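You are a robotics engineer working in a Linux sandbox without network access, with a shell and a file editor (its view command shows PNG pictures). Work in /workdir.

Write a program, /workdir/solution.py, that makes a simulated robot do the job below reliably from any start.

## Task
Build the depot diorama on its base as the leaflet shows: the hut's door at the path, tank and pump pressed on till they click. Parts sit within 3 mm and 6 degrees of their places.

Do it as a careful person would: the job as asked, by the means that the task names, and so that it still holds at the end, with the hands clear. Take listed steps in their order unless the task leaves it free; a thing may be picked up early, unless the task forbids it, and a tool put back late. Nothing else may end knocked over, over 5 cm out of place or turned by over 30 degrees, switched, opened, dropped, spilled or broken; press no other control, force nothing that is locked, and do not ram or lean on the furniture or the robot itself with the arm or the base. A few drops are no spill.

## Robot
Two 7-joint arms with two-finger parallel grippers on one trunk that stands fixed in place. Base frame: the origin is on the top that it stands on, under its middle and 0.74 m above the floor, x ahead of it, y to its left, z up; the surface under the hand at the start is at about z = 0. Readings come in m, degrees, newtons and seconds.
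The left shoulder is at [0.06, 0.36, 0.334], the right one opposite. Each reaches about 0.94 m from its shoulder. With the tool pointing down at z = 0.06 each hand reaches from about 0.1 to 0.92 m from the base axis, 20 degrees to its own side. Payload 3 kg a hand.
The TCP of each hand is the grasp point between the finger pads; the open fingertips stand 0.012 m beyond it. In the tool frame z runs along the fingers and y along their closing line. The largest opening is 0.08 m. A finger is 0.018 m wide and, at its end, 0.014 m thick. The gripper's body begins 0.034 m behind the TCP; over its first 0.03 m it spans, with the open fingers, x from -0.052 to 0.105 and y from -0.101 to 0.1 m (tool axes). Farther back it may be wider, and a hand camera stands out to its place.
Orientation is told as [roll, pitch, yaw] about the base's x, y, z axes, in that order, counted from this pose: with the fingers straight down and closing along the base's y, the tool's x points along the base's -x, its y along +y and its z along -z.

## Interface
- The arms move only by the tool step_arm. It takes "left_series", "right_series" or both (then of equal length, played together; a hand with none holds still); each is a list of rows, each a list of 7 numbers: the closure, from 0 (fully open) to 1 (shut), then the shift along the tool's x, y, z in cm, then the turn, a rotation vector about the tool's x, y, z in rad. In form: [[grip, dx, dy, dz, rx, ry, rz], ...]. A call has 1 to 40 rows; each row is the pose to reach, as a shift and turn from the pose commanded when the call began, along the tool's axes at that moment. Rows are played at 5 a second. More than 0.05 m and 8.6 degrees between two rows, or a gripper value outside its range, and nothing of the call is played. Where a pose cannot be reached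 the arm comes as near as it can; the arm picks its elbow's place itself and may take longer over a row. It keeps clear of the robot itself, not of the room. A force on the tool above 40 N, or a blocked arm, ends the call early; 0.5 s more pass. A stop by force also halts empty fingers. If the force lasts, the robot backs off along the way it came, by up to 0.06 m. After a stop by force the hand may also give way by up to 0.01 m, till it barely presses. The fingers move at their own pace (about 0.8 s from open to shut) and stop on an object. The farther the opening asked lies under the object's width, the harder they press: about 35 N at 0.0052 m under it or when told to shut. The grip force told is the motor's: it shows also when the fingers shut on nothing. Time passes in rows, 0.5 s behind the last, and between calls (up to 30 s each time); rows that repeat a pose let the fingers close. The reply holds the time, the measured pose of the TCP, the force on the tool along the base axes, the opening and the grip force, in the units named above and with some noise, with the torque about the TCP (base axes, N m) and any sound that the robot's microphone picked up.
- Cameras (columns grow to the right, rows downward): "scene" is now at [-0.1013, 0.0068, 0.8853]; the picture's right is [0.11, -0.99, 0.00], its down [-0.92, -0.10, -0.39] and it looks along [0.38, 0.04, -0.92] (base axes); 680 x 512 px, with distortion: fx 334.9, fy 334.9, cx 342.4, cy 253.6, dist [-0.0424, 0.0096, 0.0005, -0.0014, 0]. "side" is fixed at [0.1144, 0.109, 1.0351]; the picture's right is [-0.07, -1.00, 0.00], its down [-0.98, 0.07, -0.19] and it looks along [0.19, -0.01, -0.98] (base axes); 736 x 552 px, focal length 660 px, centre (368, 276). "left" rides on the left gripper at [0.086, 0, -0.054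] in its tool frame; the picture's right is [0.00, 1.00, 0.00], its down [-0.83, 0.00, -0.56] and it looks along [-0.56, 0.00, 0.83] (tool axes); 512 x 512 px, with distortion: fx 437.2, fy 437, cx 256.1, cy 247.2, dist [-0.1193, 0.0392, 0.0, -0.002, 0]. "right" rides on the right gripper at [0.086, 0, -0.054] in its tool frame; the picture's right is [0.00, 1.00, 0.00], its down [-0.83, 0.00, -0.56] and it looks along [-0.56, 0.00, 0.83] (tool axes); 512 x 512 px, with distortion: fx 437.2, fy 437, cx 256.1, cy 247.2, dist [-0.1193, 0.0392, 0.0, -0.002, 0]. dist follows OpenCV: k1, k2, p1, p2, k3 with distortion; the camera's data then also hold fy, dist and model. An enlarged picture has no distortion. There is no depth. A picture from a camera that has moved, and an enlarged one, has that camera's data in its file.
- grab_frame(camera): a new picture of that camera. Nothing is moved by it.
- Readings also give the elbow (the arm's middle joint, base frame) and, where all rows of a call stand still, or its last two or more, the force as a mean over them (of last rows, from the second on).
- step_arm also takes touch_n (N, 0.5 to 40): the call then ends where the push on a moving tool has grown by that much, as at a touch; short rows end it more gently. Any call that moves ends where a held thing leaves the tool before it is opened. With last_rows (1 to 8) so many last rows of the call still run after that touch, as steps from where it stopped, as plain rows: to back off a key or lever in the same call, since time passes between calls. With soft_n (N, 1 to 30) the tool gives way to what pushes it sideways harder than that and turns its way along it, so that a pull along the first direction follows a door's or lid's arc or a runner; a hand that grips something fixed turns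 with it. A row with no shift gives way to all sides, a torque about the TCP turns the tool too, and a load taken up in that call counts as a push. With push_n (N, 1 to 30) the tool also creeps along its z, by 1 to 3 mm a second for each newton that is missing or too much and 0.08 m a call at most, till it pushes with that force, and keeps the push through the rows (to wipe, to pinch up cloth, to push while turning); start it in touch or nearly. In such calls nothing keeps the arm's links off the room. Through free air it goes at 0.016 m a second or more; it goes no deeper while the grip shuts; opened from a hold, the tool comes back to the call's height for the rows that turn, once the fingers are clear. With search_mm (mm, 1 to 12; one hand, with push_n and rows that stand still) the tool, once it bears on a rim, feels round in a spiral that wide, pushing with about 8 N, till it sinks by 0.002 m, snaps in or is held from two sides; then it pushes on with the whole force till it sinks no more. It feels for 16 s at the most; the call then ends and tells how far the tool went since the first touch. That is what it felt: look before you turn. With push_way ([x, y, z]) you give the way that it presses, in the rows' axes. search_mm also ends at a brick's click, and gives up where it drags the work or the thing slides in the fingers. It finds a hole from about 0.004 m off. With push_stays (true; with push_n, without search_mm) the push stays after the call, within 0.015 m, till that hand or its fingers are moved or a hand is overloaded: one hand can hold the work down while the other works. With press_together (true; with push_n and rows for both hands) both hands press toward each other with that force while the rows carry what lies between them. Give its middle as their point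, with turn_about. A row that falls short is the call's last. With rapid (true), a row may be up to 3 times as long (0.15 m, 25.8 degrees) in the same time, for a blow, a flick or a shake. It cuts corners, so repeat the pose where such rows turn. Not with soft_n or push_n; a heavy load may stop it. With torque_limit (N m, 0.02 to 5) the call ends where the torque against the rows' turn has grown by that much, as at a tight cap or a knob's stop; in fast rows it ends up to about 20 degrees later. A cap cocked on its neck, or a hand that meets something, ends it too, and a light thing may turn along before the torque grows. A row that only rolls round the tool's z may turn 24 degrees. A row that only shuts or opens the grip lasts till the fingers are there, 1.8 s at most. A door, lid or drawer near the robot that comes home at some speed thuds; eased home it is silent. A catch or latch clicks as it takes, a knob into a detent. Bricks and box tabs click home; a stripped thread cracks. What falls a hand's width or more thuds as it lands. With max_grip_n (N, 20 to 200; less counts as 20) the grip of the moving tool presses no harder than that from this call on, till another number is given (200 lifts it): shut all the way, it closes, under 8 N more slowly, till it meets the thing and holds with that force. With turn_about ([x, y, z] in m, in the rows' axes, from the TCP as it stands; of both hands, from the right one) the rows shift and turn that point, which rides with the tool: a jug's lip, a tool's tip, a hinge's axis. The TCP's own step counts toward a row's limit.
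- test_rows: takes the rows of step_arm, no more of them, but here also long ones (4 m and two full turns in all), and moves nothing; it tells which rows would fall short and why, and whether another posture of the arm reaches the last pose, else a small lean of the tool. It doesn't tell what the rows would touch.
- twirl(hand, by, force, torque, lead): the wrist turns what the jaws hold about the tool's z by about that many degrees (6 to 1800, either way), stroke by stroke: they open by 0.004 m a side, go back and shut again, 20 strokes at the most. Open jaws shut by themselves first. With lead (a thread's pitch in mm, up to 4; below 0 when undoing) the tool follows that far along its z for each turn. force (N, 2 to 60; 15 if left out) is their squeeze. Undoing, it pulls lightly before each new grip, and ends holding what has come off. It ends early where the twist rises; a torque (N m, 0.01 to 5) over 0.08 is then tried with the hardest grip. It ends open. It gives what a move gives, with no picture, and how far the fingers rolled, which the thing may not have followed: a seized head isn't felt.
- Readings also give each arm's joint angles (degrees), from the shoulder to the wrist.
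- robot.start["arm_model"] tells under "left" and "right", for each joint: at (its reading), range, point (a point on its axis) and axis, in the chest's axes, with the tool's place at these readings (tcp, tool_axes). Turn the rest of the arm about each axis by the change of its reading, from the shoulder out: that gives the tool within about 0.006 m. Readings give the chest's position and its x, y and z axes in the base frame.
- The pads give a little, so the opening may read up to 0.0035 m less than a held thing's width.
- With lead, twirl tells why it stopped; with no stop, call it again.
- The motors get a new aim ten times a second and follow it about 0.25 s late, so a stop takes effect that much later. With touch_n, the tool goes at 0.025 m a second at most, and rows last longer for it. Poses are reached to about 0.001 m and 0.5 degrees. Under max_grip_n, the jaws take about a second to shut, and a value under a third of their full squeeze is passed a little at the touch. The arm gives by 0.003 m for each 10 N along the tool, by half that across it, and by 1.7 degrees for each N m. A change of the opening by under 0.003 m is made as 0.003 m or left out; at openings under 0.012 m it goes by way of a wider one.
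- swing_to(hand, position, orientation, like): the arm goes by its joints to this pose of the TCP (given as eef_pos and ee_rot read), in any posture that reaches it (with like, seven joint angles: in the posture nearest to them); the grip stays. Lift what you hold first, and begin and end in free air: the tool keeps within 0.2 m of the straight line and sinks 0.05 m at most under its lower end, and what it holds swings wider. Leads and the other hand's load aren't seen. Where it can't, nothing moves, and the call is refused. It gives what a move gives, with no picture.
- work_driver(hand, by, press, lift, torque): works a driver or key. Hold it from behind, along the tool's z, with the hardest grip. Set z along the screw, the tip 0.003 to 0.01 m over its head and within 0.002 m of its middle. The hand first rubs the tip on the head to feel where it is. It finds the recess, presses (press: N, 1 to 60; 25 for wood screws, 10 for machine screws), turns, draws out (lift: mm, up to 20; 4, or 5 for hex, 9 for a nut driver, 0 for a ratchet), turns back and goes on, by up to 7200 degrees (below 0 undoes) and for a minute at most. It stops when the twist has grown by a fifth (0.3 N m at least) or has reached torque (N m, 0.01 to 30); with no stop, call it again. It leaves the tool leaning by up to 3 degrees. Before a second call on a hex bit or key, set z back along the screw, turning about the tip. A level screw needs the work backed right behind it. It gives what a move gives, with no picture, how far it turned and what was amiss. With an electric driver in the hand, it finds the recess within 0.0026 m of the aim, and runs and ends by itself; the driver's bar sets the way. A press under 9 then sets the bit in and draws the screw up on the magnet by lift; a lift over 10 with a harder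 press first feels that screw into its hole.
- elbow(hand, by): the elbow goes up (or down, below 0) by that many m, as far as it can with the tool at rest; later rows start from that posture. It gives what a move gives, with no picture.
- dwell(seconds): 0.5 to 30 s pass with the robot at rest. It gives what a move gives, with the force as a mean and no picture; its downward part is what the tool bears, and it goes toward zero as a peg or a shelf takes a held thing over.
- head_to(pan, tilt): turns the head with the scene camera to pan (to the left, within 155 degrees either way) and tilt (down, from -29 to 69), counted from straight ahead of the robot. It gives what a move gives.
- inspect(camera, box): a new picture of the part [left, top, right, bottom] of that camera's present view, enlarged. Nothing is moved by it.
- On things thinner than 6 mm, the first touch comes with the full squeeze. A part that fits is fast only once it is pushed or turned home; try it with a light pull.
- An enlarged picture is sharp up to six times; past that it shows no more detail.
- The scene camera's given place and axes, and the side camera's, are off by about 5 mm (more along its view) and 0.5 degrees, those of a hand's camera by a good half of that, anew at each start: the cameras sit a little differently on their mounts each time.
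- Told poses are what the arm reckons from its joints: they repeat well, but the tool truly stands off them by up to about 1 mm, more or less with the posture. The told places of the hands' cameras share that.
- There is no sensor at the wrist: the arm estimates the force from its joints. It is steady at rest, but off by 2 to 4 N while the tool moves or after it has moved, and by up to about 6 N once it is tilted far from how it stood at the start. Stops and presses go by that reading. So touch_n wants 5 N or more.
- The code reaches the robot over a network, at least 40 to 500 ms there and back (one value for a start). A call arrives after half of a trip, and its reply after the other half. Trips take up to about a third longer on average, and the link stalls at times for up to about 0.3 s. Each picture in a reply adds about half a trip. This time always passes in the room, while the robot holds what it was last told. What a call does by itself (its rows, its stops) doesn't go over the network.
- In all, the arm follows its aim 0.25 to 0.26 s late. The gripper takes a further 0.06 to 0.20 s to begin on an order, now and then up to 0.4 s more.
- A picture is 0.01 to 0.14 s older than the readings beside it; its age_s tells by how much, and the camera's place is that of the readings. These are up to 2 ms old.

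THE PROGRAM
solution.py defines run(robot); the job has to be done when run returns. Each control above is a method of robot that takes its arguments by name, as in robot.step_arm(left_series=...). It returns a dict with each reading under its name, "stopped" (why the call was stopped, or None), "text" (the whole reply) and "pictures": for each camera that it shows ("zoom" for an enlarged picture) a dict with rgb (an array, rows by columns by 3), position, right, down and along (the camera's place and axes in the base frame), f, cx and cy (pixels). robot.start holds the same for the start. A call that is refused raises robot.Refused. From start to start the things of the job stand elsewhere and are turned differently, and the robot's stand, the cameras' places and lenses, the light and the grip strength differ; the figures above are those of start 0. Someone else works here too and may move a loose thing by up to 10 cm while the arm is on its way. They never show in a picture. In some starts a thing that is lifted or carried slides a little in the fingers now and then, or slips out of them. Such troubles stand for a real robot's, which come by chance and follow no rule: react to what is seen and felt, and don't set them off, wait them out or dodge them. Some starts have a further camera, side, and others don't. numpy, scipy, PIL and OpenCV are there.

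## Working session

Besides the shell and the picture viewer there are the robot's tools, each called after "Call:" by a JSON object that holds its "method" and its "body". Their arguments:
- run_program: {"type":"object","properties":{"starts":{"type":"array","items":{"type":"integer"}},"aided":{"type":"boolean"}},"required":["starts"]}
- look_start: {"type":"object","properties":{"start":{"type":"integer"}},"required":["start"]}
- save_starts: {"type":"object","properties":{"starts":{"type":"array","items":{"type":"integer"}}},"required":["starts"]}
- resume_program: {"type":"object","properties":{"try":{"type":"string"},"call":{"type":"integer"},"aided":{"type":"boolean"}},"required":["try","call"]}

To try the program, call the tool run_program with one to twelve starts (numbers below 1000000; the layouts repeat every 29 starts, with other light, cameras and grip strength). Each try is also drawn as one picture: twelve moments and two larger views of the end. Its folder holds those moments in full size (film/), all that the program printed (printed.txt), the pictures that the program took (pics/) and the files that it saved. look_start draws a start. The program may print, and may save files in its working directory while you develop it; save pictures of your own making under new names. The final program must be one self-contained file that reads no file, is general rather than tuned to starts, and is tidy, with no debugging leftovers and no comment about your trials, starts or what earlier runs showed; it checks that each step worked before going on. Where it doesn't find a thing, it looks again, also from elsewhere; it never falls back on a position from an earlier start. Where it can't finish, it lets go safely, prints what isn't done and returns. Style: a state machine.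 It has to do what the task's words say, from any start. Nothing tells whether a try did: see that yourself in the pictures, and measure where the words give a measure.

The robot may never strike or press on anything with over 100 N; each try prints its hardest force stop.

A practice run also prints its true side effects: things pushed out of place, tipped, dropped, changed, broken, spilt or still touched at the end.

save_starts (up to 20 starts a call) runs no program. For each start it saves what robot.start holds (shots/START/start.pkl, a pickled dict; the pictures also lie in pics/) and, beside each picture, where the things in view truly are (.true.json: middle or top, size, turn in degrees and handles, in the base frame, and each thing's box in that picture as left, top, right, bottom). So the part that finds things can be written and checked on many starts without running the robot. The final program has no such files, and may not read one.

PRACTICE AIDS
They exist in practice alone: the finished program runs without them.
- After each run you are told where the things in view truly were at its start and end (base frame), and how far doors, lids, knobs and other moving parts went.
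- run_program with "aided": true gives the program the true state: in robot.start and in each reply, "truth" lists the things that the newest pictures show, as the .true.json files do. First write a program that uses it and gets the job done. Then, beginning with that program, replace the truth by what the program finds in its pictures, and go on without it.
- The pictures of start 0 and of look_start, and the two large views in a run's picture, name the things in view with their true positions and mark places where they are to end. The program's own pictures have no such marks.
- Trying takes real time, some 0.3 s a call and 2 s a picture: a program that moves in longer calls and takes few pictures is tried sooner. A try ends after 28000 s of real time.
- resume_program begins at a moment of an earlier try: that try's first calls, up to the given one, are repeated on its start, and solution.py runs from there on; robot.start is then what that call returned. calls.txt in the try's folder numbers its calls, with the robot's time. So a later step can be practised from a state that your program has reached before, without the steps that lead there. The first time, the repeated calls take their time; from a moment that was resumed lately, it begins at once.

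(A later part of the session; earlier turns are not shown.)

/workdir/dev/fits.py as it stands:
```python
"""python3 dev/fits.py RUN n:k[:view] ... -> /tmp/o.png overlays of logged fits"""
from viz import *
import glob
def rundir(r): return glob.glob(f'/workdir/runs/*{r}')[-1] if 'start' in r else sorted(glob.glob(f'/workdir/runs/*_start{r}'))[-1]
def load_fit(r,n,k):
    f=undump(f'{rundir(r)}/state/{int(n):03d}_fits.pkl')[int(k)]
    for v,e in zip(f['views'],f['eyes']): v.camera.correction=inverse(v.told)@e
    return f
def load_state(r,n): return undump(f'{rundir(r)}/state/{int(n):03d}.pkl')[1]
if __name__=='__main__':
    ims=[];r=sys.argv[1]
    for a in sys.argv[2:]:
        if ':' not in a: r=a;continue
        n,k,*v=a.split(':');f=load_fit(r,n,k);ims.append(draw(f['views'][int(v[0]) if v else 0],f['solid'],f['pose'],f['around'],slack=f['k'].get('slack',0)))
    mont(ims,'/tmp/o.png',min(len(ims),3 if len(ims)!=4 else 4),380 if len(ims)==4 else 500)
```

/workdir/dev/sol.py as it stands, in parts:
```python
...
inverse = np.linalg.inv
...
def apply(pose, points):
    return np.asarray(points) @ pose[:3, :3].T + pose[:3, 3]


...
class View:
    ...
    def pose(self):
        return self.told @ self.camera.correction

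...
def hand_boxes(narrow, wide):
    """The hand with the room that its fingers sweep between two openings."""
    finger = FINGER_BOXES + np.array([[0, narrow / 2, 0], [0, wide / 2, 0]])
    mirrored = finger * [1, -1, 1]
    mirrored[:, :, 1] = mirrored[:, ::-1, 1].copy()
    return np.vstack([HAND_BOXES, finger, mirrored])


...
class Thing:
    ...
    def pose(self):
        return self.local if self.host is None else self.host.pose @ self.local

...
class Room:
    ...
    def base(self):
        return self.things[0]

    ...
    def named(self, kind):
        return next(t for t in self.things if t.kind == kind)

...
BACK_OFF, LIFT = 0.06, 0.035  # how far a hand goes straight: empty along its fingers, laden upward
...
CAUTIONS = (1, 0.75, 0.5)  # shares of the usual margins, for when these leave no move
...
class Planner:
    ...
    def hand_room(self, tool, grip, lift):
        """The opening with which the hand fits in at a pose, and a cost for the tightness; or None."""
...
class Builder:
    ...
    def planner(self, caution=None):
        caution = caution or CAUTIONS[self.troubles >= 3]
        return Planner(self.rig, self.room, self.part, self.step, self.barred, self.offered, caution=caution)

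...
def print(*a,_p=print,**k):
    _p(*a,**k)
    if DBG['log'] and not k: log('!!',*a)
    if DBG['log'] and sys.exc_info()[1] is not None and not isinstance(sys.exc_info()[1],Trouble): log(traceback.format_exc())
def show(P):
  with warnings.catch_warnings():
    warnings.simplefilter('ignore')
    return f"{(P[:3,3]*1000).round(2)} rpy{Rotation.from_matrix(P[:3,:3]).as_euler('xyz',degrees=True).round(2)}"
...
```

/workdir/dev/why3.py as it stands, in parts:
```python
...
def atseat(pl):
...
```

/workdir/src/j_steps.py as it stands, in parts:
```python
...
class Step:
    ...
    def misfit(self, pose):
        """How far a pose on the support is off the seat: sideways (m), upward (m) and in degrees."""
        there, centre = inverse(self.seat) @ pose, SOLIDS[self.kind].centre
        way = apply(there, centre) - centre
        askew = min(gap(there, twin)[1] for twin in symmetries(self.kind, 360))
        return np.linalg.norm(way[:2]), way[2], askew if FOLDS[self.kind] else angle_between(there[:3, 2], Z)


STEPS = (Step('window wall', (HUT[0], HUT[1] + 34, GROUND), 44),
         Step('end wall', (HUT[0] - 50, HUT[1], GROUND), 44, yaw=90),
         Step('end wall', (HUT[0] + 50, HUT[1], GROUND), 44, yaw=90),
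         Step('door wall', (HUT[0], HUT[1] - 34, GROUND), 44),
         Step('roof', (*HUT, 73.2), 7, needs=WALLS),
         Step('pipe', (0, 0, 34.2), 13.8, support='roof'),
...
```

Call:
{"method": "run_program", "body": {"starts": [69,70,71,72,73,74,75,76,77,78,79,80]}}

```text
start 69: the program ran to its end; ended at 1263 s after 644 calls; force stops 0; side effects: none; picture: runs/031_start69/film.png
truly, at the start (base frame, m): diorama base middle [0.27, 0.298, 0.034], turned -92.0 degrees; door wall middle [0.298, 0.592, 0.036], turned -88.0 degrees; window wall middle [0.402, 0.596, 0.036], turned -88.0 degrees; end wall middle [0.246, 0.59, 0.036], turned -88.0 degrees; end wall middle [0.35, 0.594, 0.036], turned -88.0 degrees; hut roof middle [0.097, 0.537, 0.029], turned -14.0 degrees; stove pipe middle [0.195, -0.133, 0.006], turned -169.0 degrees; tower trestle middle [0.108, 0.088, 0.048], turned 99.0 degrees; telegraph pole middle [0.447, 0.107, 0.078], turned -85.0 degrees; fir tree middle [0.458, -0.017, 0.071], turned 19.0 degrees; picket fence middle [0.205, 0.072, 0.033], turned -85.0 degrees; picket fence middle [0.265, 0.077, 0.033], turned -85.0 degrees; water tank middle [0.325, -0.027, 0.029], turned 179.0 degrees; fuel pump middle [0.225, -0.039, 0.017], turned 108.0 degrees; diorama leaflet middle [0.567, 0.377, 0.133], turned -85.0 degrees; yard parts board middle [0.33, 0.045, 0.012], turned -85.0 degrees
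truly, at the end (base frame, m): diorama base middle [0.294, 0.315, 0.034], turned -75.0 degrees; door wall middle [0.286, 0.377, 0.052], turned -75.0 degrees; window wall middle [0.351, 0.395, 0.052], turned 105.0 degrees; end wall middle [0.305, 0.434, 0.052], turned -165.0 degrees; end wall middle [0.332, 0.338, 0.052], turned -165.0 degrees; hut roof middle [0.319, 0.387, 0.097], turned -75.0 degrees; stove pipe middle [0.319, 0.387, 0.128], turned 118.0 degrees; tower trestle middle [0.365, 0.27, 0.058], turned -75.0 degrees; telegraph pole middle [0.231, 0.418, 0.08], turned 105.0 degrees; fir tree middle [0.316, 0.213, 0.073], turned -90.0 degrees; picket fence middle [0.216, 0.292, 0.035], turned 105.0 degrees; picket fence middle [0.24, 0.205, 0.035], turned 105.0 degrees; water tank middle [0.365, 0.27, 0.115], turned 98.0 degrees; fuel pump middle [0.275, 0.281, 0.05], turned 9.0 degrees
Could not go to the part and check that it is still there: the end wall is gone from its place.
Could not bring it to its goal: stopped (right hand): the held thing left the tool; the commanded pose is now the measured one.
Could not go to the part and check that it is still there: the trestle has been moved.
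Could not grip it and lift it: the trestle did not come up.
Could not see whether it still sits in the fingers as it was gripped: the trestle has slipped out.
The diorama is built.

start 70: the program ran to its end; ended at 1131 s after 660 calls; force stops 0; side effects: none; picture: runs/031_start70/film.png
truly, at the start (base frame, m): diorama base middle [0.229, 0.581, 0.034], turned -162.0 degrees; door wall middle [0.324, 0.836, 0.036], turned -87.0 degrees; window wall middle [0.428, 0.842, 0.036], turned -87.0 degrees; end wall middle [0.272, 0.833, 0.036], turned -87.0 degrees; end wall middle [0.376, 0.839, 0.036], turned -87.0 degrees; hut roof middle [0.111, 0.87, 0.028], turned 61.0 degrees; stove pipe middle [0.239, 0.134, 0.006], turned -76.0 degrees; tower trestle middle [0.471, 0.174, 0.048], turned -60.0 degrees; telegraph pole middle [0.467, 0.363, 0.078], turned -86.0 degrees; fir tree middle [0.434, 0.266, 0.071], turned -86.0 degrees; picket fence middle [0.224, 0.332, 0.033], turned -86.0 degrees; picket fence middle [0.284, 0.336, 0.033], turned -86.0 degrees; water tank middle [0.346, 0.275, 0.029], turned 74.0 degrees; fuel pump middle [0.115, 0.243, 0.009], turned 128.0 degrees; nose case middle [0.462, 0.007, 0.024], turned -86.0 degrees; engine cylinder middle [0.457, -0.089, 0.024], turned -86.0 degrees
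truly, at the end (base frame, m): diorama base middle [0.23, 0.581, 0.034], turned -162.0 degrees; door wall middle [0.291, 0.593, 0.052], turned 18.0 degrees; window wall middle [0.312, 0.528, 0.052], turned -162.0 degrees; end wall middle [0.349, 0.575, 0.052], turned -72.0 degrees; end wall middle [0.254, 0.545, 0.052], turned 108.0 degrees; hut roof middle [0.302, 0.56, 0.097], turned 18.0 degrees; stove pipe middle [0.302, 0.56, 0.128], turned -65.0 degrees; tower trestle middle [0.188, 0.508, 0.058], turned 108.0 degrees; telegraph pole middle [0.329, 0.649, 0.08], turned 18.0 degrees; fir tree middle [0.129, 0.554, 0.073], turned 30.0 degrees; picket fence middle [0.203, 0.658, 0.035], turned -162.0 degrees; picket fence middle [0.117, 0.631, 0.035], turned 18.0 degrees; water tank middle [0.188, 0.508, 0.115], turned -121.0 degrees; fuel pump middle [0.194, 0.599, 0.05], turned -120.0 degrees
Could not line it up with its seat: the trestle may have slid in the fingers.
Could not grip it and lift it: the tree did not come up.
Could not bring it to its goal: stopped (left hand): the held thing left the tool; the commanded pose is now the measured one.
Could not see whether it still sits in the fingers as it was gripped: the fence has slipped out.
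The diorama is built.

start 71: the program ran to its end; ended at 959 s after 504 calls; force stops 0; side effects: none; picture: runs/031_start71/film.png
truly, at the start (base frame, m): diorama base middle [0.298, 0.296, 0.034], turned -89.0 degrees; door wall middle [0.273, 0.576, 0.036], turned -82.0 degrees; window wall middle [0.376, 0.59, 0.036], turned -82.0 degrees; end wall middle [0.222, 0.569, 0.036], turned -82.0 degrees; end wall middle [0.325, 0.583, 0.036], turned -82.0 degrees; hut roof middle [0.13, 0.515, 0.032], turned -70.0 degrees; stove pipe middle [0.086, 0.225, 0.006], turned 128.0 degrees; tower trestle middle [0.044, 0.119, 0.048], turned 54.0 degrees; telegraph pole middle [0.447, 0.105, 0.078], turned -84.0 degrees; fir tree middle [0.552, 0.056, 0.063], turned 136.0 degrees; picket fence middle [0.206, 0.067, 0.033], turned -84.0 degrees; picket fence middle [0.266, 0.073, 0.033], turned -84.0 degrees; water tank middle [0.338, -0.022, 0.029], turned 161.0 degrees; fuel pump middle [0.275, -0.017, 0.034], turned -84.0 degrees; diorama leaflet middle [0.573, 0.358, 0.133], turned -84.0 degrees; hut parts board middle [0.251, 0.573, 0.011], turned -82.0 degrees
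truly, at the end (base frame, m): diorama base middle [0.298, 0.296, 0.034], turned -89.0 degrees; door wall middle [0.305, 0.359, 0.052], turned -89.0 degrees; window wall middle [0.373, 0.36, 0.052], turned -89.0 degrees; end wall middle [0.338, 0.409, 0.052], turned -179.0 degrees; end wall middle [0.34, 0.309, 0.052], turned -179.0 degrees; hut roof middle [0.34, 0.359, 0.097], turned 91.0 degrees; stove pipe middle [0.34, 0.358, 0.128], turned 16.0 degrees; tower trestle middle [0.356, 0.236, 0.058], turned -179.0 degrees; telegraph pole middle [0.262, 0.412, 0.08], turned 91.0 degrees; fir tree middle [0.295, 0.193, 0.073], turned -52.0 degrees; picket fence middle [0.217, 0.293, 0.035], turned 91.0 degrees; picket fence middle [0.218, 0.202, 0.035], turned -89.0 degrees; water tank middle [0.356, 0.236, 0.115], turned 67.0 degrees; fuel pump middle [0.271, 0.268, 0.05], turned -165.0 degrees
Could not go to the part and check that it is still there: the pipe has been moved.
The diorama is built.

start 72: the program ran to its end; ended at 881 s after 539 calls; force stops 0; side effects: none; picture: runs/031_start72/film.png
truly, at the start (base frame, m): diorama base middle [0.375, 0.166, 0.034], turned -83.0 degrees; door wall middle [0.357, 0.417, 0.036], turned -86.0 degrees; window wall middle [0.461, 0.423, 0.036], turned -86.0 degrees; end wall middle [0.306, 0.413, 0.036], turned -86.0 degrees; end wall middle [0.409, 0.42, 0.036], turned -86.0 degrees; hut roof middle [0.16, 0.146, 0.024], turned -20.0 degrees; stove pipe middle [0.18, -0.239, 0.006], turned -171.0 degrees; tower trestle middle [0.145, 0.03, 0.048], turned -159.0 degrees; telegraph pole middle [0.428, -0.064, 0.078], turned -87.0 degrees; fir tree middle [0.616, -0.118, 0.063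], turned -44.0 degrees; picket fence middle [0.185, -0.09, 0.033], turned -87.0 degrees; picket fence middle [0.245, -0.087, 0.033], turned -87.0 degrees; water tank middle [0.37, -0.171, 0.029], turned -114.0 degrees; fuel pump middle [0.267, -0.19, 0.017], turned -130.0 degrees; diorama leaflet middle [0.618, 0.168, 0.133], turned -86.0 degrees; yard parts board middle [0.308, -0.122, 0.012], turned -87.0 degrees
truly, at the end (base frame, m): diorama base middle [0.375, 0.166, 0.034], turned -83.0 degrees; door wall middle [0.375, 0.228, 0.052], turned 97.0 degrees; window wall middle [0.443, 0.236, 0.052], turned -83.0 degrees; end wall middle [0.403, 0.282, 0.052], turned -173.0 degrees; end wall middle [0.415, 0.183, 0.052], turned 7.0 degrees; hut roof middle [0.409, 0.233, 0.097], turned 97.0 degrees; stove pipe middle [0.409, 0.233, 0.128], turned -131.0 degrees; tower trestle middle [0.438, 0.111, 0.058], turned -83.0 degrees; telegraph pole middle [0.327, 0.277, 0.08], turned -83.0 degrees; fir tree middle [0.382, 0.062, 0.073], turned -104.0 degrees; picket fence middle [0.294, 0.153, 0.035], turned -83.0 degrees; picket fence middle [0.305, 0.065, 0.035], turned -83.0 degrees; water tank middle [0.438, 0.111, 0.115], turned 93.0 degrees; fuel pump middle [0.35, 0.134, 0.05], turned -159.0 degrees
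The diorama is built.

start 73: the program ran to its end; ended at 758 s after 473 calls; force stops 0; side effects: none; picture: runs/031_start73/film.png
truly, at the start (base frame, m): diorama base middle [0.361, 0.13, 0.034], turned -84.0 degrees; door wall middle [0.388, 0.392, 0.036], turned -93.0 degrees; window wall middle [0.492, 0.387, 0.036], turned -93.0 degrees; end wall middle [0.336, 0.394, 0.036], turned -93.0 degrees; end wall middle [0.44, 0.39, 0.036], turned -93.0 degrees; hut roof middle [0.196, 0.459, 0.029], turned -64.0 degrees; stove pipe middle [0.608, -0.187, 0.006], turned 160.0 degrees; tower trestle middle [0.454, -0.156, 0.056], turned 88.0 degrees; telegraph pole middle [0.482, -0.094, 0.078], turned -93.0 degrees; fir tree middle [0.39, -0.285, 0.063], turned 114.0 degrees; picket fence middle [0.238, -0.097, 0.033], turned -93.0 degrees; picket fence middle [0.298, -0.099, 0.033], turned -93.0 degrees; water tank middle [0.355, -0.18, 0.029], turned -71.0 degrees; fuel pump middle [0.12, -0.096, 0.009], turned 126.0 degrees; diorama leaflet middle [0.635, 0.112, 0.133], turned -93.0 degrees; hut parts board middle [0.366, 0.393, 0.011], turned -93.0 degrees
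truly, at the end (base frame, m): diorama base middle [0.361, 0.13, 0.034], turned -84.0 degrees; door wall middle [0.363, 0.193, 0.052], turned -84.0 degrees; window wall middle [0.43, 0.199, 0.052], turned -84.0 degrees; end wall middle [0.402, 0.146, 0.052], turned -174.0 degrees; end wall middle [0.391, 0.246, 0.052], turned -174.0 degrees; hut roof middle [0.397, 0.196, 0.097], turned -84.0 degrees; stove pipe middle [0.397, 0.196, 0.128], turned 32.0 degrees; tower trestle middle [0.424, 0.074, 0.058], turned 96.0 degrees; telegraph pole middle [0.315, 0.242, 0.08], turned -84.0 degrees; fir tree middle [0.367, 0.026, 0.073], turned -40.0 degrees; picket fence middle [0.28, 0.119, 0.035], turned -84.0 degrees; picket fence middle [0.29, 0.029, 0.035], turned -84.0 degrees; water tank middle [0.424, 0.074, 0.115], turned 18.0 degrees; fuel pump middle [0.336, 0.099, 0.05], turned -157.0 degrees
Could not go to the part and check that it is still there: the tank has been moved.
Could not go to the part and check that it is still there: the tank has been moved.
The diorama is built.

start 74: the program ran to its end; ended at 1010 s after 595 calls; force stops 0; side effects: none; picture: runs/031_start74/film.png
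truly, at the start (base frame, m): diorama base middle [0.377, 0.103, 0.034], turned -101.0 degrees; door wall middle [0.404, 0.364, 0.036], turned -95.0 degrees; window wall middle [0.507, 0.355, 0.036], turned -95.0 degrees; end wall middle [0.352, 0.368, 0.036], turned -95.0 degrees; end wall middle [0.456, 0.359, 0.036], turned -95.0 degrees; hut roof middle [0.12, 0.163, 0.024], turned 47.0 degrees; stove pipe middle [0.442, -0.187, 0.029], turned 110.0 degrees; tower trestle middle [0.122, 0.004, 0.048], turned -50.0 degrees; telegraph pole middle [0.463, -0.121, 0.078], turned -95.0 degrees; fir tree middle [0.502, -0.326, 0.063], turned -38.0 degrees; picket fence middle [0.219, -0.114, 0.033], turned -95.0 degrees; picket fence middle [0.279, -0.119, 0.033], turned -95.0 degrees; water tank middle [0.326, -0.228, 0.029], turned -166.0 degrees; fuel pump middle [0.26, -0.223, 0.017], turned 152.0 degrees; diorama leaflet middle [0.634, 0.095, 0.133], turned -96.0 degrees; nose case middle [0.403, -0.472, 0.024], turned -95.0 degrees
truly, at the end (base frame, m): diorama base middle [0.377, 0.103, 0.034], turned -101.0 degrees; door wall middle [0.397, 0.162, 0.052], turned 79.0 degrees; window wall middle [0.464, 0.148, 0.052], turned -101.0 degrees; end wall middle [0.44, 0.204, 0.052], turned 169.0 degrees; end wall middle [0.421, 0.106, 0.052], turned 169.0 degrees; hut roof middle [0.431, 0.155, 0.097], turned -101.0 degrees; stove pipe middle [0.431, 0.155, 0.128], turned -27.0 degrees; tower trestle middle [0.42, 0.031, 0.058], turned -11.0 degrees; telegraph pole middle [0.367, 0.223, 0.08], turned -101.0 degrees; fir tree middle [0.351, 0.002, 0.073], turned 31.0 degrees; picket fence middle [0.296, 0.117, 0.035], turned -101.0 degrees; picket fence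 middle [0.278, 0.028, 0.035], turned -101.0 degrees; water tank middle [0.42, 0.031, 0.115], turned 120.0 degrees; fuel pump middle [0.344, 0.081, 0.05], turned 179.0 degrees
Could not grip it and lift it: the door wall did not come up.
Could not choose the hand and the grip: no grip on the pipe has room.
Could not choose the hand and the grip: no grip on the pipe has room.
Could not choose the hand and the grip: no grip on the pipe has room.
Could not choose the hand and the grip: no grip on the pipe has room.
Could not go to the part and check that it is still there: the pipe is gone from its place.
Could not grip it and lift it: the fingers did not close on the pipe.
The diorama is built.

start 75: the program ran to its end; ended at 826 s after 506 calls; force stops 0; side effects: none; picture: runs/031_start75/film.png
truly, at the start (base frame, m): diorama base middle [0.402, 0.193, 0.034], turned -105.0 degrees; door wall middle [0.37, 0.482, 0.036], turned -92.0 degrees; window wall middle [0.474, 0.479, 0.036], turned -92.0 degrees; end wall middle [0.318, 0.484, 0.036], turned -92.0 degrees; end wall middle [0.422, 0.481, 0.036], turned -92.0 degrees; hut roof middle [0.224, 0.473, 0.032], turned -7.0 degrees; stove pipe middle [0.189, 0.16, 0.006], turned 102.0 degrees; tower trestle middle [0.537, -0.189, 0.048], turned -115.0 degrees; telegraph pole middle [0.488, -0.028, 0.078], turned -95.0 degrees; fir tree middle [0.129, 0.071, 0.063], turned -107.0 degrees; picket fence middle [0.244, -0.019, 0.033], turned -95.0 degrees; picket fence middle [0.304, -0.025, 0.033], turned -95.0 degrees; water tank middle [0.344, -0.089, 0.029], turned 11.0 degrees; fuel pump middle [0.27, -0.201, 0.009], turned 81.0 degrees; diorama leaflet middle [0.646, 0.115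, 0.133], turned -95.0 degrees; hut parts board middle [0.348, 0.483, 0.011], turned -92.0 degrees
truly, at the end (base frame, m): diorama base middle [0.402, 0.193, 0.034], turned -105.0 degrees; door wall middle [0.426, 0.251, 0.052], turned -105.0 degrees; window wall middle [0.492, 0.234, 0.052], turned -105.0 degrees; end wall middle [0.472, 0.291, 0.052], turned -15.0 degrees; end wall middle [0.446, 0.194, 0.052], turned 165.0 degrees; hut roof middle [0.459, 0.243, 0.097], turned -105.0 degrees; stove pipe middle [0.459, 0.243, 0.128], turned 128.0 degrees; tower trestle middle [0.441, 0.119, 0.058], turned 165.0 degrees; telegraph pole middle [0.399, 0.314, 0.08], turned -105.0 degrees; fir tree middle [0.37, 0.094, 0.073], turned 18.0 degrees; picket fence middle [0.323, 0.212, 0.035], turned 75.0 degrees; picket fence middle [0.3, 0.125, 0.035], turned -105.0 degrees; water tank middle [0.441, 0.119, 0.115], turned 37.0 degrees; fuel pump middle [0.368, 0.173, 0.05], turned -59.0 degrees
The diorama is built.

start 76: the program ran to its end; ended at 888 s after 498 calls; force stops 0; side effects: none; picture: runs/031_start76/film.png
truly, at the start (base frame, m): diorama base middle [0.376, 0.297, 0.034], turned -87.0 degrees; door wall middle [0.316, 0.556, 0.036], turned -93.0 degrees; window wall middle [0.42, 0.55, 0.036], turned -93.0 degrees; end wall middle [0.264, 0.56, 0.036], turned -93.0 degrees; end wall middle [0.368, 0.553, 0.036], turned -93.0 degrees; hut roof middle [0.078, 0.508, 0.024], turned -102.0 degrees; stove pipe middle [0.314, -0.118, 0.006], turned -169.0 degrees; tower trestle middle [0.462, -0.113, 0.048], turned -12.0 degrees; telegraph pole middle [0.455, 0.087, 0.078], turned -88.0 degrees; fir tree middle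 [0.546, 0.013, 0.063], turned 61.0 degrees; picket fence middle [0.212, 0.064, 0.033], turned -88.0 degrees; picket fence middle [0.272, 0.066, 0.033], turned -88.0 degrees; water tank middle [0.325, 0.067, 0.029], turned 137.0 degrees; fuel pump middle [0.241, -0.038, 0.017], turned -109.0 degrees; yard parts board middle [0.335, 0.031, 0.012], turned -88.0 degrees; diorama leaflet middle [0.612, 0.279, 0.133], turned -89.0 degrees
truly, at the end (base frame, m): diorama base middle [0.375, 0.297, 0.034], turned -88.0 degrees; door wall middle [0.381, 0.359, 0.052], turned -88.0 degrees; window wall middle [0.449, 0.362, 0.052], turned -88.0 degrees; end wall middle [0.413, 0.411, 0.052], turned 2.0 degrees; end wall middle [0.417, 0.311, 0.052], turned -178.0 degrees; hut roof middle [0.415, 0.361, 0.097], turned 92.0 degrees; stove pipe middle [0.415, 0.361, 0.128], turned -131.0 degrees; tower trestle middle [0.434, 0.238, 0.058], turned 93.0 degrees; telegraph pole middle [0.336, 0.411, 0.08], turned -87.0 degrees; fir tree middle [0.374, 0.193, 0.073], turned 48.0 degrees; picket fence middle [0.294, 0.292, 0.035], turned -87.0 degrees; picket fence middle [0.298, 0.202, 0.035], turned -88.0 degrees; water tank middle [0.434, 0.238, 0.115], turned 10.0 degrees; fuel pump middle [0.349, 0.268, 0.05], turned 13.0 degrees
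The diorama is built.

start 77: the program ran to its end; ended at 2956 s after 1171 calls; force stops 0; side effects: none; picture: runs/031_start77/film.png
truly, at the start (base frame, m): diorama base middle [0.342, 0.028, 0.034], turned 170.0 degrees; door wall middle [0.391, 0.25, 0.036], turned -97.0 degrees; window wall middle [0.494, 0.238, 0.036], turned -97.0 degrees; end wall middle [0.339, 0.256, 0.036], turned -97.0 degrees; end wall middle [0.442, 0.244, 0.036], turned -97.0 degrees; hut roof middle [0.12, 0.172, 0.024], turned 114.0 degrees; stove pipe middle [0.456, -0.432, 0.006], turned 167.0 degrees; tower trestle middle [0.106, -0.164, 0.048], turned -167.0 degrees; telegraph pole middle [0.461, -0.23, 0.078], turned -95.0 degrees; fir tree middle [0.619, -0.343, 0.063], turned -148.0 degrees; picket fence middle [0.217, -0.221, 0.033], turned -95.0 degrees; picket fence middle [0.276, -0.226, 0.033], turned -95.0 degrees; water tank middle [0.413, -0.213, 0.029], turned -168.0 degrees; fuel pump middle [0.203, -0.143, 0.009], turned 125.0 degrees; nose case middle [0.398, -0.58, 0.024], turned -95.0 degrees; propeller middle [0.303, -0.493, 0.016], turned -5.0 degrees
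truly, at the end (base frame, m): diorama base middle [0.342, 0.028, 0.034], turned 170.0 degrees; door wall middle [0.402, 0.009, 0.052], turned -11.0 degrees; window wall middle [0.39, -0.059, 0.052], turned 170.0 degrees; end wall middle [0.445, -0.034, 0.052], turned 79.0 degrees; end wall middle [0.347, -0.015, 0.052], turned -101.0 degrees; hut roof middle [0.396, -0.025, 0.097], turned -11.0 degrees; stove pipe middle [0.396, -0.025, 0.128], turned 90.0 degrees; tower trestle middle [0.271, -0.016, 0.058], turned -101.0 degrees; telegraph pole middle [0.463, 0.04, 0.08], turned 170.0 degrees; fir tree middle [0.242, 0.053, 0.073], turned 63.0 degrees; picket fence middle [0.356, 0.109, 0.035], turned 170.0 degrees; picket fence middle [0.12, -0.123, 0.003], turned 90.0 degrees; water tank middle [0.271, -0.016, 0.115], turned 70.0 degrees; fuel pump middle [0.32, 0.06, 0.05], turned -82.0 degrees
Could not see the part and the base from near by: the window wall is not where it was seen.
Could not line it up with its seat: the door wall may have slid in the fingers.
Could not grip it and lift it: the fingers did not close on the roof.
Could not grip it and lift it: the fingers did not close on the roof.
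Could not grip it and lift it: the fingers did not close on the roof.
Could not go to the part and check that it is still there: the fence has been moved.
Could not go to the part and check that it is still there: the fence has been moved.
Not done: fence.

start 78: the program ran to its end; ended at 945 s after 547 calls; force stops 0; side effects: none; picture: runs/031_start78/film.png
truly, at the start (base frame, m): diorama base middle [0.393, 0.053, 0.034], turned -100.0 degrees; door wall middle [0.314, 0.33, 0.036], turned -89.0 degrees; window wall middle [0.418, 0.333, 0.036], turned -89.0 degrees; end wall middle [0.262, 0.329, 0.036], turned -89.0 degrees; end wall middle [0.366, 0.331, 0.036], turned -89.0 degrees; hut roof middle [0.587, 0.37, 0.024], turned -82.0 degrees; stove pipe middle [0.146, -0.231, 0.006], turned 105.0 degrees; tower trestle middle [0.253, -0.335, 0.026], turned -102.0 degrees; telegraph pole middle [0.49, -0.163, 0.078], turned -90.0 degrees; fir tree middle [0.638, -0.25, 0.063], turned -107.0 degrees; picket fence middle [0.246, -0.177, 0.033], turned -90.0 degrees; picket fence middle [0.306, -0.177, 0.033], turned -90.0 degrees; water tank middle [0.371, -0.276, 0.029], turned -73.0 degrees; fuel pump middle [0.342, -0.181, 0.017], turned -39.0 degrees; yard parts board middle [0.368, -0.215, 0.012], turned -90.0 degrees; diorama leaflet middle [0.64, 0.028, 0.133], turned -90.0 degrees
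truly, at the end (base frame, m): diorama base middle [0.394, 0.053, 0.034], turned -100.0 degrees; door wall middle [0.412, 0.113, 0.052], turned -100.0 degrees; window wall middle [0.479, 0.101, 0.052], turned -100.0 degrees; end wall middle [0.454, 0.156, 0.052], turned 170.0 degrees; end wall middle [0.437, 0.057, 0.052], turned 170.0 degrees; hut roof middle [0.446, 0.106, 0.097], turned -100.0 degrees; stove pipe middle [0.446, 0.106, 0.128], turned -56.0 degrees; tower trestle middle [0.438, -0.018, 0.058], turned -100.0 degrees; telegraph pole middle [0.38, 0.173, 0.08], turned -100.0 degrees; fir tree middle [0.37, -0.049, 0.073], turned -92.0 degrees; picket fence middle [0.313, 0.064, 0.035], turned -100.0 degrees; picket fence middle [0.297, -0.025, 0.035], turned -100.0 degrees; water tank middle [0.438, -0.018, 0.115], turned 139.0 degrees; fuel pump middle [0.361, 0.03, 0.05], turned -113.0 degrees
Could not line it up with its seat: the end wall may have slid in the fingers.
The diorama is built.

start 79: the program ran to its end; ended at 1358 s after 646 calls; force stops 1, the hardest at 50 N; side effects: none; picture: runs/031_start79/film.png
truly, at the start (base frame, m): diorama base middle [0.359, 0.07, 0.034], turned 87.0 degrees; door wall middle [0.333, 0.326, 0.036], turned -88.0 degrees; window wall middle [0.437, 0.33, 0.036], turned -88.0 degrees; end wall middle [0.281, 0.325, 0.036], turned -88.0 degrees; end wall middle [0.385, 0.328, 0.036], turned -88.0 degrees; hut roof middle [0.134, -0.025, 0.024], turned -164.0 degrees; stove pipe middle [0.425, -0.366, 0.006], turned -130.0 degrees; tower trestle middle [0.113, -0.152, 0.048], turned 42.0 degrees; telegraph pole middle [0.481, -0.139, 0.078], turned -87.0 degrees;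 fir tree middle [0.584, -0.227, 0.063], turned -135.0 degrees; picket fence middle [0.238, -0.164, 0.033], turned -87.0 degrees; picket fence middle [0.298, -0.161, 0.033], turned -87.0 degrees; water tank middle [0.401, -0.192, 0.029], turned -74.0 degrees; fuel pump middle [0.275, -0.19, 0.017], turned 73.0 degrees; yard parts board middle [0.362, -0.196, 0.012], turned -87.0 degrees; propeller middle [0.363, -0.421, 0.016], turned 3.0 degrees
truly, at the end (base frame, m): diorama base middle [0.359, 0.07, 0.034], turned 87.0 degrees; door wall middle [0.348, 0.008, 0.052], turned -93.0 degrees; window wall middle [0.28, 0.012, 0.052], turned 87.0 degrees; end wall middle [0.311, -0.04, 0.052], turned 177.0 degrees; end wall middle [0.316, 0.06, 0.052], turned 177.0 degrees; hut roof middle [0.314, 0.01, 0.097], turned 87.0 degrees; stove pipe middle [0.314, 0.01, 0.128], turned -138.0 degrees; tower trestle middle [0.306, 0.135, 0.058], turned -93.0 degrees; telegraph pole middle [0.387, -0.048, 0.08], turned -93.0 degrees; fir tree middle [0.37, 0.174, 0.073], turned 142.0 degrees; picket fence middle [0.441, 0.067, 0.035], turned -93.0 degrees; picket fence middle [0.446, 0.158, 0.035], turned -93.0 degrees; water tank middle [0.306, 0.135, 0.115], turned -21.0 degrees; fuel pump middle [0.388, 0.096, 0.05], turned 109.0 degrees
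Could not go to the part and check that it is still there: there is no room at the pump.
Could not grip it and lift it: the fingers did not get round the pump: stopped in row 2 (left hand): the force on the tool changed by as much as was asked; the commanded pose now lies on the row's line, as far along as the tool got.
Could not grip it and lift it: the fingers did not get round the pump: stopped in row 2 (left hand): the force on the tool changed by as much as was asked; the commanded pose now lies on the row's line, as far along as the tool got.
Could not grip it and lift it: the fingers did not get round the pump: stopped in row 2 (right hand): the force on the tool passed its limit at 50 N (the readings are from after the stop); the commanded pose is now the measured one.
Could not grip it and lift it: the fingers did not get round the pump: stopped in row 7 (left hand): the force on the tool changed by as much as was asked; the commanded pose now lies on the row's line, as far along as the tool got.
Could not go to the part and check that it is still there: the pole has been moved.
Could not go to the part and check that it is still there: the fence has been moved.
Could not grip it and lift it: the fingers did not close on the fence.
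The diorama is built.

start 80: the program ran to its end; ended at 905 s after 551 calls; force stops 0; side effects: none; picture: runs/031_start80/film.png
truly, at the start (base frame, m): diorama base middle [0.326, 0.02, 0.034], turned -97.0 degrees; door wall middle [0.41, 0.275, 0.036], turned -94.0 degrees; window wall middle [0.514, 0.268, 0.036], turned -94.0 degrees; end wall middle [0.358, 0.278, 0.036], turned -94.0 degrees; end wall middle [0.462, 0.272, 0.036], turned -94.0 degrees; hut roof middle [0.134, 0.136, 0.024], turned 80.0 degrees; stove pipe middle [0.256, -0.402, 0.006], turned -138.0 degrees; tower trestle middle [0.113, 0.03, 0.048], turned 2.0 degrees; telegraph pole middle [0.489, -0.204, 0.078], turned -94.0 degrees; fir tree middle [0.128, -0.132, 0.063], turned 48.0 degrees; picket fence middle [0.244, -0.203, 0.033], turned -94.0 degrees; picket fence middle [0.304, -0.206, 0.033], turned -94.0 degrees; water tank middle [0.275, -0.295, 0.029], turned -94.0 degrees; fuel pump middle [0.198, -0.263, 0.013], turned -167.0 degrees; diorama leaflet middle [0.654, -0.003, 0.133], turned -93.0 degrees; propeller middle [0.34, -0.472, 0.016], turned -4.0 degrees
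truly, at the end (base frame, m): diorama base middle [0.326, 0.02, 0.034], turned -97.0 degrees; door wall middle [0.341, 0.081, 0.052], turned -97.0 degrees; window wall middle [0.409, 0.073, 0.052], turned -97.0 degrees; end wall middle [0.381, 0.127, 0.052], turned 173.0 degrees; end wall middle [0.369, 0.027, 0.052], turned 173.0 degrees; hut roof middle [0.375, 0.078, 0.097], turned -97.0 degrees; stove pipe middle [0.375, 0.078, 0.128], turned -24.0 degrees; tower trestle middle [0.375, -0.048, 0.058], turned -97.0 degrees; telegraph pole middle [0.306, 0.139, 0.08], turned -97.0 degrees; fir tree middle [0.308, -0.082, 0.073], turned 137.0 degrees; picket fence middle [0.244, 0.028, 0.035], turned -97.0 degrees; picket fence middle [0.234, -0.062, 0.035], turned 83.0 degrees; water tank middle [0.375, -0.048, 0.115], turned 66.0 degrees; fuel pump middle [0.295, -0.004, 0.05], turned 0.0 degrees
The diorama is built.
```

```bash
cd /workdir; cp -r src bak/src_031; grep -c "hardest press" runs/031_*/log.txt | tr '\n' ' '; grep -E '^\[|^!!|  move ' runs/031_start77/log.txt | awk '/fence/{f=1} f' | sed -E 's/ call=.*//; s/ grip \[.*//' | tr '\n' ';' | sed -E 's/ fence//g; s/ +/ /g' | cut -c1-5200
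```

```text
runs/031_start69/log.txt:0 runs/031_start70/log.txt:0 runs/031_start71/log.txt:0 runs/031_start72/log.txt:0 runs/031_start73/log.txt:0 runs/031_start74/log.txt:0 runs/031_start75/log.txt:0 runs/031_start76/log.txt:0 runs/031_start77/log.txt:0 runs/031_start78/log.txt:0 runs/031_start79/log.txt:0 runs/031_start80/log.txt:0 [180] PLAN; move seat left cost 3.6 lean 0/0 w74.0 open80;[181] REACH;[182] GRASP;[183] CARRY; move seat left cost 1.4 lean 0/1 w74.6 open80;[184] EYE;[185] AIM;[186] INSERT;[187] RELEASE;[188] CHECK;[189] CHOOSE;[190] LOCATE ;[191] PLAN; move rest left cost 11.6 lean 0/0 w4.8 open17;[192] REACH;[193] GRASP;[194] CARRY; move rest left cost 0.4 lean 0/0 w5.2 open17;[195] EYE;[196] REST;[197] LOCATE;[198] PLAN; move rest left cost 11.7 lean 1/0 w6.1 open18;[199] REACH;[200] GRASP;[201] CARRY; move rest left cost 0.3 lean 1/0 w6.1 open18;[202] EYE;[203] WITNESS;[204] CARRY; move rest left cost 0.3 lean 1/0 w6.3 open18;[205] EYE;[206] REST;[207] LOCATE;[208] PLAN; move rest left cost 11.6 lean 0/0 w6.1 open18;[209] REACH;[210] GRASP;[211] CARRY; move rest left cost 2.3 lean 0/0 w6.3 open18;[212] EYE;[213] REST;[214] LOCATE;[215] PLAN; move rest left cost 11.6 lean 0/0 w6.1 open18;[216] REACH;[217] GRASP;[218] WITNESS;[219] CARRY; move rest left cost 2.2 lean 0/0 w6.3 open18;[220] EYE;[221] REST;[222] LOCATE;[223] PLAN; move rest left cost 11.9 lean 7/8 w4.8 open17;[224] REACH;[225] GRASP;[226] WITNESS;[227] CARRY; move rest left cost 2.4 lean 7/7 w5.5 open17;[228] EYE;[229] REST;[230] LOCATE;[231] PLAN; move rest left cost 11.9 lean 0/0 w4.8 open17;[232] REACH;[233] GRASP;[234] CARRY; move rest left cost 0.4 lean 0/0 w5.2 open17;[235] EYE;[236] REST;[237] LOCATE;[238] PLAN; move rest left cost 11.8 lean 0/0 w4.8 open17;[239] REACH;[240] GRASP;[241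] CARRY; move rest left cost 2.4 lean 0/0 w5.9 open17;[242] EYE;[243] REST;[244] LOCATE;[245] PLAN; move rest left cost 11.9 lean 1/0 w6.1 open18;[246] REACH;[247] GRASP;[248] WITNESS;[249] CARRY; move rest left cost 0.7 lean 1/15 w6.5 open18;[250] EYE;[251] REST;[252] CHOOSE;[253] LOCATE ;[254] PLAN; move rest left cost 11.6 lean 0/0 w6.1 open18;[255] REACH;[256] GRASP;[257] CARRY; move rest left cost 0.2 lean 0/0 w6.2 open18;[258] EYE;[259] WITNESS;[260] CARRY; move rest left cost 0.3 lean 0/0 w6.4 open18;[261] EYE;[262] REST;[263] LOCATE;[264] PLAN; move rest left cost 11.6 lean 0/0 w6.1 open18;[265] REACH;[266] GRASP;[267] CARRY; move rest left cost 2.3 lean 0/0 w6.5 open18;[268] EYE;[269] REST;[270] LOCATE;[271] PLAN; move rest left cost 11.6 lean 0/0 w6.1 open18;[272] REACH;[273] GRASP;[274] CARRY; move rest left cost 2.2 lean 0/0 w6.2 open18;[275] EYE;[276] WITNESS;[277] CARRY; move rest left cost 2.3 lean 0/0 w6.1 open18;[278] EYE;[279] REST;[280] LOCATE;[281] PLAN; move rest left cost 11.9 lean 0/0 w4.8 open17;[282] REACH;[283] GRASP;[284] CARRY; move rest left cost 0.4 lean 0/0 w5.2 open17;[285] EYE;[286] REST;[287] LOCATE;[288] PLAN; move rest left cost 11.8 lean 1/0 w4.8 open17;[289] REACH;[290] GRASP;[291] CARRY; move rest left cost 2.4 lean 1/0 w5.9 open17;[292] EYE;[293] REST;[294] LOCATE;[295] PLAN; move rest left cost 11.8 lean 0/0 w6.1 open18;[296] REACH;[297] GRASP;[298] CARRY; move rest left cost 2.4 lean 0/0 w6.3 open18;[299] EYE;[300] REST;[301] LOCATE;[302] PLAN; move rest left cost 12.0 lean 0/0 w6.1 open18;[303] REACH;[304] GRASP;[305] CARRY; move rest left cost 0.3 lean 0/0 w6.6 open18;[306] EYE;[307] REST;[308] LOCATE;[309] PLAN; move rest left cost 11.7 lean 0/0 w6.1 open18;[310] REACH;[311] GRASP;[312] CARRY; move rest left cost 2.3 lean 0/0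 w6.1 open18;[313] EYE;[314] REST;[315] CHOOSE;[316] LOCATE ;[317] PLAN; move rest left cost 11.6 lean 0/0 w6.1 open18;[318] REACH;[319] GRASP;[320] WITNESS;[321] CARRY; move rest left cost 13.8 lean 0/35 w6.4 open18;[322] EYE;[323] REST;[324] LOCATE;[325] PLAN; move rest left cost 10.7 lean 67/23 w74.0 open80;[326] REACH;[327] GRASP;[328] CARRY; move rest left cost 0.8 lean 67/23 w74.4 open80;[329] EYE;[330] REST;[331] LOCATE;[332] PLAN; move rest left cost 2.9 lean 0/0 w74.0 open80;[333] REACH;[334] GRASP;[335] CARRY; move rest left cost 0.3 lean 0/0 w74.4 open80;[336] EYE;[337] REST;[338] LOCATE;[339] PLAN; move rest left cost 3.0 lean 0/0 w74.0 open80;[340] REACH;[341] GRASP;[342] CARRY; move rest left cost 2.3 lean 0/0 w74.4 open80;[343] EYE;[344] REST;[345] LOCATE;[346] PLAN; move rest left cost 3.3 lean 0/0 w74.0 open80;[347] REACH;[348] GRASP;[349] CARRY; move rest left cost 0.4 lean 0/0 w74.4 open80;[350] EYE;[351] WITNESS;[352] CARRY; move rest left cost 0.4 lean 0/4 w74.9 open80;[353] EYE;[354] REST;[355] LOCATE;[356] PLAN; move rest left cost 3.1 lean 0/0 w74.0 open80;[357] REACH;[358] GRASP;[359] CARRY; move rest left cost 2.4 lean 0/0 w74.4 open80;[360] EYE;[361] REST;[362] LOCATE;[363] PLAN; move rest left cost 3.1 lean 7/8 w74.0 open80;[364] REACH;[365] GRASP;[366] CARRY; move rest left cost 2.4 lean 7/7 w74.5 open80;[367] EYE;[368] REST;[369] LOCATE;[370] PLAN; move rest left cost 3.3 lean 22/23 w74.0 open80;[371] REACH;[372] GRASP;[373] CARRY; move rest left cost 2.5 lean 22/23 w74.4 open80;[374] EYE;[375] REST;[376] CHOOSE;[377] LOCATE ;[378] PLAN; move rest left cost 3.1 lean 0/0 w74.0 open80;[379] REACH;!! Could not go to the part and check that it is still there: the has been moved.;[380] RECOVER;[381] LOCATE;[382] PLAN; move rest left cost 4.3 lean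 15/15 w29.0 open77;[383] REACH;!! Could not go to the part and check that it is still there: the has been moved.;[384] RECOVER;[385
```

```bash
cd /workdir/dev; cat ../src/j_steps.py | sed -n 3,80p; cat > t_seat.py <<'E'
"""python3 t_seat.py RUN:n ... : which grips have room at the seat, for each caution"""
from why3 import *
for a in sys.argv[1:]:
    b=load_state(*a.split(':'));print(a,b.part.kind,show(b.room.base.pose))
    for k in ('tree','pump','tank'):
        t=b.room.named(k);st=[s for s in STEPS if s.kind==k][0]
        if t.built: print('  ',k,(np.array(st.misfit(inverse(b.room.named(st.support).pose)@t.pose))*[1000,1000,1]).round(1),end='')
    print()
    for c in CAUTIONS: print(' caution',c);atseat(b.planner(c))
E
grep -E '^\[|  move ' ../runs/028_start48/log.txt | grep -A1 'PLAN fence' | cut -c1-130; python3 t_seat.py 031_start77:191
```

```text
class Step:
    """A part's seat on its support (mm, degrees), how deep it goes in (mm), and the parts that it needs there."""

    def __init__(self, kind, place, depth, yaw=0, support='base', needs=(), clicks=False):
        self.kind, self.depth, self.clicks = kind, depth * MM, clicks
        self.support, self.needs = support, (support, *needs)
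        self.seat = shift(*np.multiply(place, MM)) @ turn(Z, yaw)

    def misfit(self, pose):
        """How far a pose on the support is off the seat: sideways (m), upward (m) and in degrees."""
        there, centre = inverse(self.seat) @ pose, SOLIDS[self.kind].centre
        way = apply(there, centre) - centre
        askew = min(gap(there, twin)[1] for twin in symmetries(self.kind, 360))
        return np.linalg.norm(way[:2]), way[2], askew if FOLDS[self.kind] else angle_between(there[:3, 2], Z)


STEPS = (Step('window wall', (HUT[0], HUT[1] + 34, GROUND), 44),
         Step('end wall', (HUT[0] - 50, HUT[1], GROUND), 44, yaw=90),
         Step('end wall', (HUT[0] + 50, HUT[1], GROUND), 44, yaw=90),
         Step('door wall', (HUT[0], HUT[1] - 34, GROUND), 44),
         Step('roof', (*HUT, 73.2), 7, needs=WALLS),
         Step('pipe', (0, 0, 34.2), 13.8, support='roof'),
         Step('trestle', (*TOWER, 10), 14),
         Step('tank', (0, 0, 84), 11, support='trestle', clicks=True),
         Step('pump', (*PUMP_PIN, GROUND), 11, clicks=True),
         Step('tree', (*TREE_HOLE, 10), 14),
         Step('pole', (*POLE_SOCKET, 10), 14),
         Step('fence', (*FENCE_SEATS[0], 10), 14),
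         Step('fence', (*FENCE_SEATS[1], 10), 14))
MOST_SLIDE, MOST_TWIST = 0.038, 20


def base_margins(room, pose):
    """How far the base in a pose would be from what is fixed round it, and from the loose parts."""
    things = [t for t in room.things[1:] if t.found and not t.rides(room.base)]
    fixed = [room.stands, room.heaps, MAST.skin] + [apply(t.pose, t.solid.skin) for t in things if t.kind in FIXTURES]
    loose = [MAST.skin] + [apply(t.pose, t.solid.outer) for t in things if t.kind not in FIXTURES]
    beyond = [np.abs(apply(inverse(pose), np.vstack(points))) - room.base.solid.high for points in (fixed, loose)]
    return np.array([b.max(1).min() for b in beyond])


def handier_base(rig, room, first):
    """A pose near its first to which the base has to be slid lest a later step find no room; or None."""
    def cost(pose, step):
        later = room.imagined(pose, STEPS[:STEPS.index(step)])
        planner = Planner(rig, later, later.loose(step.kind), step, [])
        move = planner.part.found and planner.best_move(planner.part.pose, planner.seats(), 2 * FAIR_COST)
        return move.cost ** 2 if move else MOST_COST ** 2

    now = room.base.pose
    costs = {step: cost(now, step) for step in STEPS if step.kind in WALLS + ('pole', 'fence')}
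    if max(costs.values()) < (1.5 * FAIR_COST) ** 2:
        return None
    best, bound = None, 0.7 * sum(costs.values())
    least = np.minimum(base_margins(room, now) - 2 * MM, (0.008, 0.04))
    ways = np.vstack([np.zeros(3), unit(lathe([(1, 0)], sides=12)) * MOST_SLIDE])
    for way, yaw in itertools.product(ways, np.linspace(-MOST_TWIST, MOST_TWIST, 5)):
        pose, total = shift(*way) @ first @ turn(Z, yaw), 0
        if all(np.all(base_margins(room, blend(now, pose, share)) > least) for share in (1, 0.7, 0.35)):
            for step in sorted(costs, key=costs.get, reverse=True):
                total += cost(pose, step) if total < bound else 0
            if total < bound:
                best, bound = pose, total
    return best


def walk(room, goal):
    """Poses through which the base gets to a goal. It turns only while it slides, so it goes to and fro on the way."""
    poses = [room.base.pose]
    for share in np.linspace(0, 1, int(gap(poses[0], goal)[1] / 1.2) + 1)[1:]:
        middle = blend(poses[0], goal, share)
        least = min(base_margins(room, middle).min(), 5 * MM)
        beside = [shift(*way) @ middle for way in lathe([(8 * MM, 0)], sides=8)]
        free = [pose for pose in beside if base_margins(room, pose).min() > least]
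        poses.append(max(free + [middle], key=lambda pose: gap(pose, poses[-1])[0]))
    return poses[1:] + [goal]
[158] PLAN fence call=465 t=826 cpu=155
    move seat left cost 2.5 lean 6/0 w74.0 open80 grip [-0. -0. 41.] rpy[180.   0.  90.]
--
[169] PLAN fence call=497 t=879 cpu=159
    move seat left cost 3.0 lean 22/22 w4.8 open18 grip [13.15  0.   40.77] rpy[180.  -22.5 180. ]
031_start77:191 fence [341.95  27.94  -0.55] rpy[ -0.07   0.09 169.06]
   tree [0.1 0.4 0.2]   pump [ 0.5 -0.9  0.3]   tank [0.1 0.4 0.2]
 caution 1
  (0, 0, 37) 4.8 
  (0, 0, 42) 4.8 
  (12, 0, 38) 4.8 
  (28, 0, 40) 6 
  (0, 0, 38) 74 
 caution 0.75
  (0, 0, 37) 4.8 
  (0, 0, 42) 4.8 
  (12, 0, 38) 4.8 
  (28, 0, 40) 6 
  (0, 0, 38) 74 
 caution 0.5
  (0, 0, 37) 4.8 
  (0, 0, 42) 4.8 
  (12, 0, 38) 4.8 
  (28, 0, 40) 6 
  (0, 0, 38) 74 
```

```bash
cd /workdir/dev; cat > tmp1.py <<'E'
from why3 import *
g=load_state('028_start48',170);rel=inverse(g.room.base.pose)@g.move.leave.tool
for r,n in (('028_start48',169),('031_start77',191)):
    b=load_state(r,n);pl=b.planner();T=b.room.base.pose@rel;P=pl.obstacles.points
    L=apply(inverse(T),P);B=hand_boxes(.005,.018)+np.array([[0,0,-BACK_OFF],[0,0,0]])
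    d=np.sqrt(sum(np.maximum(np.maximum(B[:,0,k,None]-p,p-B[:,1,k,None]),0)**2 for k,p in enumerate(L.T)))
    k=np.argsort(d.min(0))[:4];print(r,show(T),(d.min(0)[k]*1000).round(1),d.argmin(0)[k],(P[k]*1000).round().tolist(),pl.hand_room(T,g.move.grip,.049))
    print([(t.kind,(t.centre*1000).round().tolist(),t.built,t.seen) for t in b.room.parts if not t.built], STEPS.index(b.step), b.part.centre)
E
python3 tmp1.py
```

```text
028_start48 [279.74 121.94  50.78] rpy[-179.95  -22.42  169.87] [4.7 4.8 4.9 4.9] [0 0 0 0] [[255.0, 48.0, 89.0], [255.0, 47.0, 94.0], [255.0, 51.0, 89.0], [254.0, 47.0, 89.0]] (np.float64(0.018058200000000114), np.float64(1.3534037414276907))
[('fence', [276.0, -226.0, 33.0], False, True)] 12 [ 0.28 -0.23  0.03]
031_start77 [279.81 123.4   50.19] rpy[179.92 -22.41 169.09] [0. 0. 0. 0.] [0 0 0 8] [[307.0, 155.0, 80.0], [305.0, 161.0, 80.0], [309.0, 150.0, 80.0], [302.0, 154.0, 80.0]] None
[('fence', [276.0, -227.0, 33.0], False, True)] 12 [ 0.28 -0.23  0.03]
```

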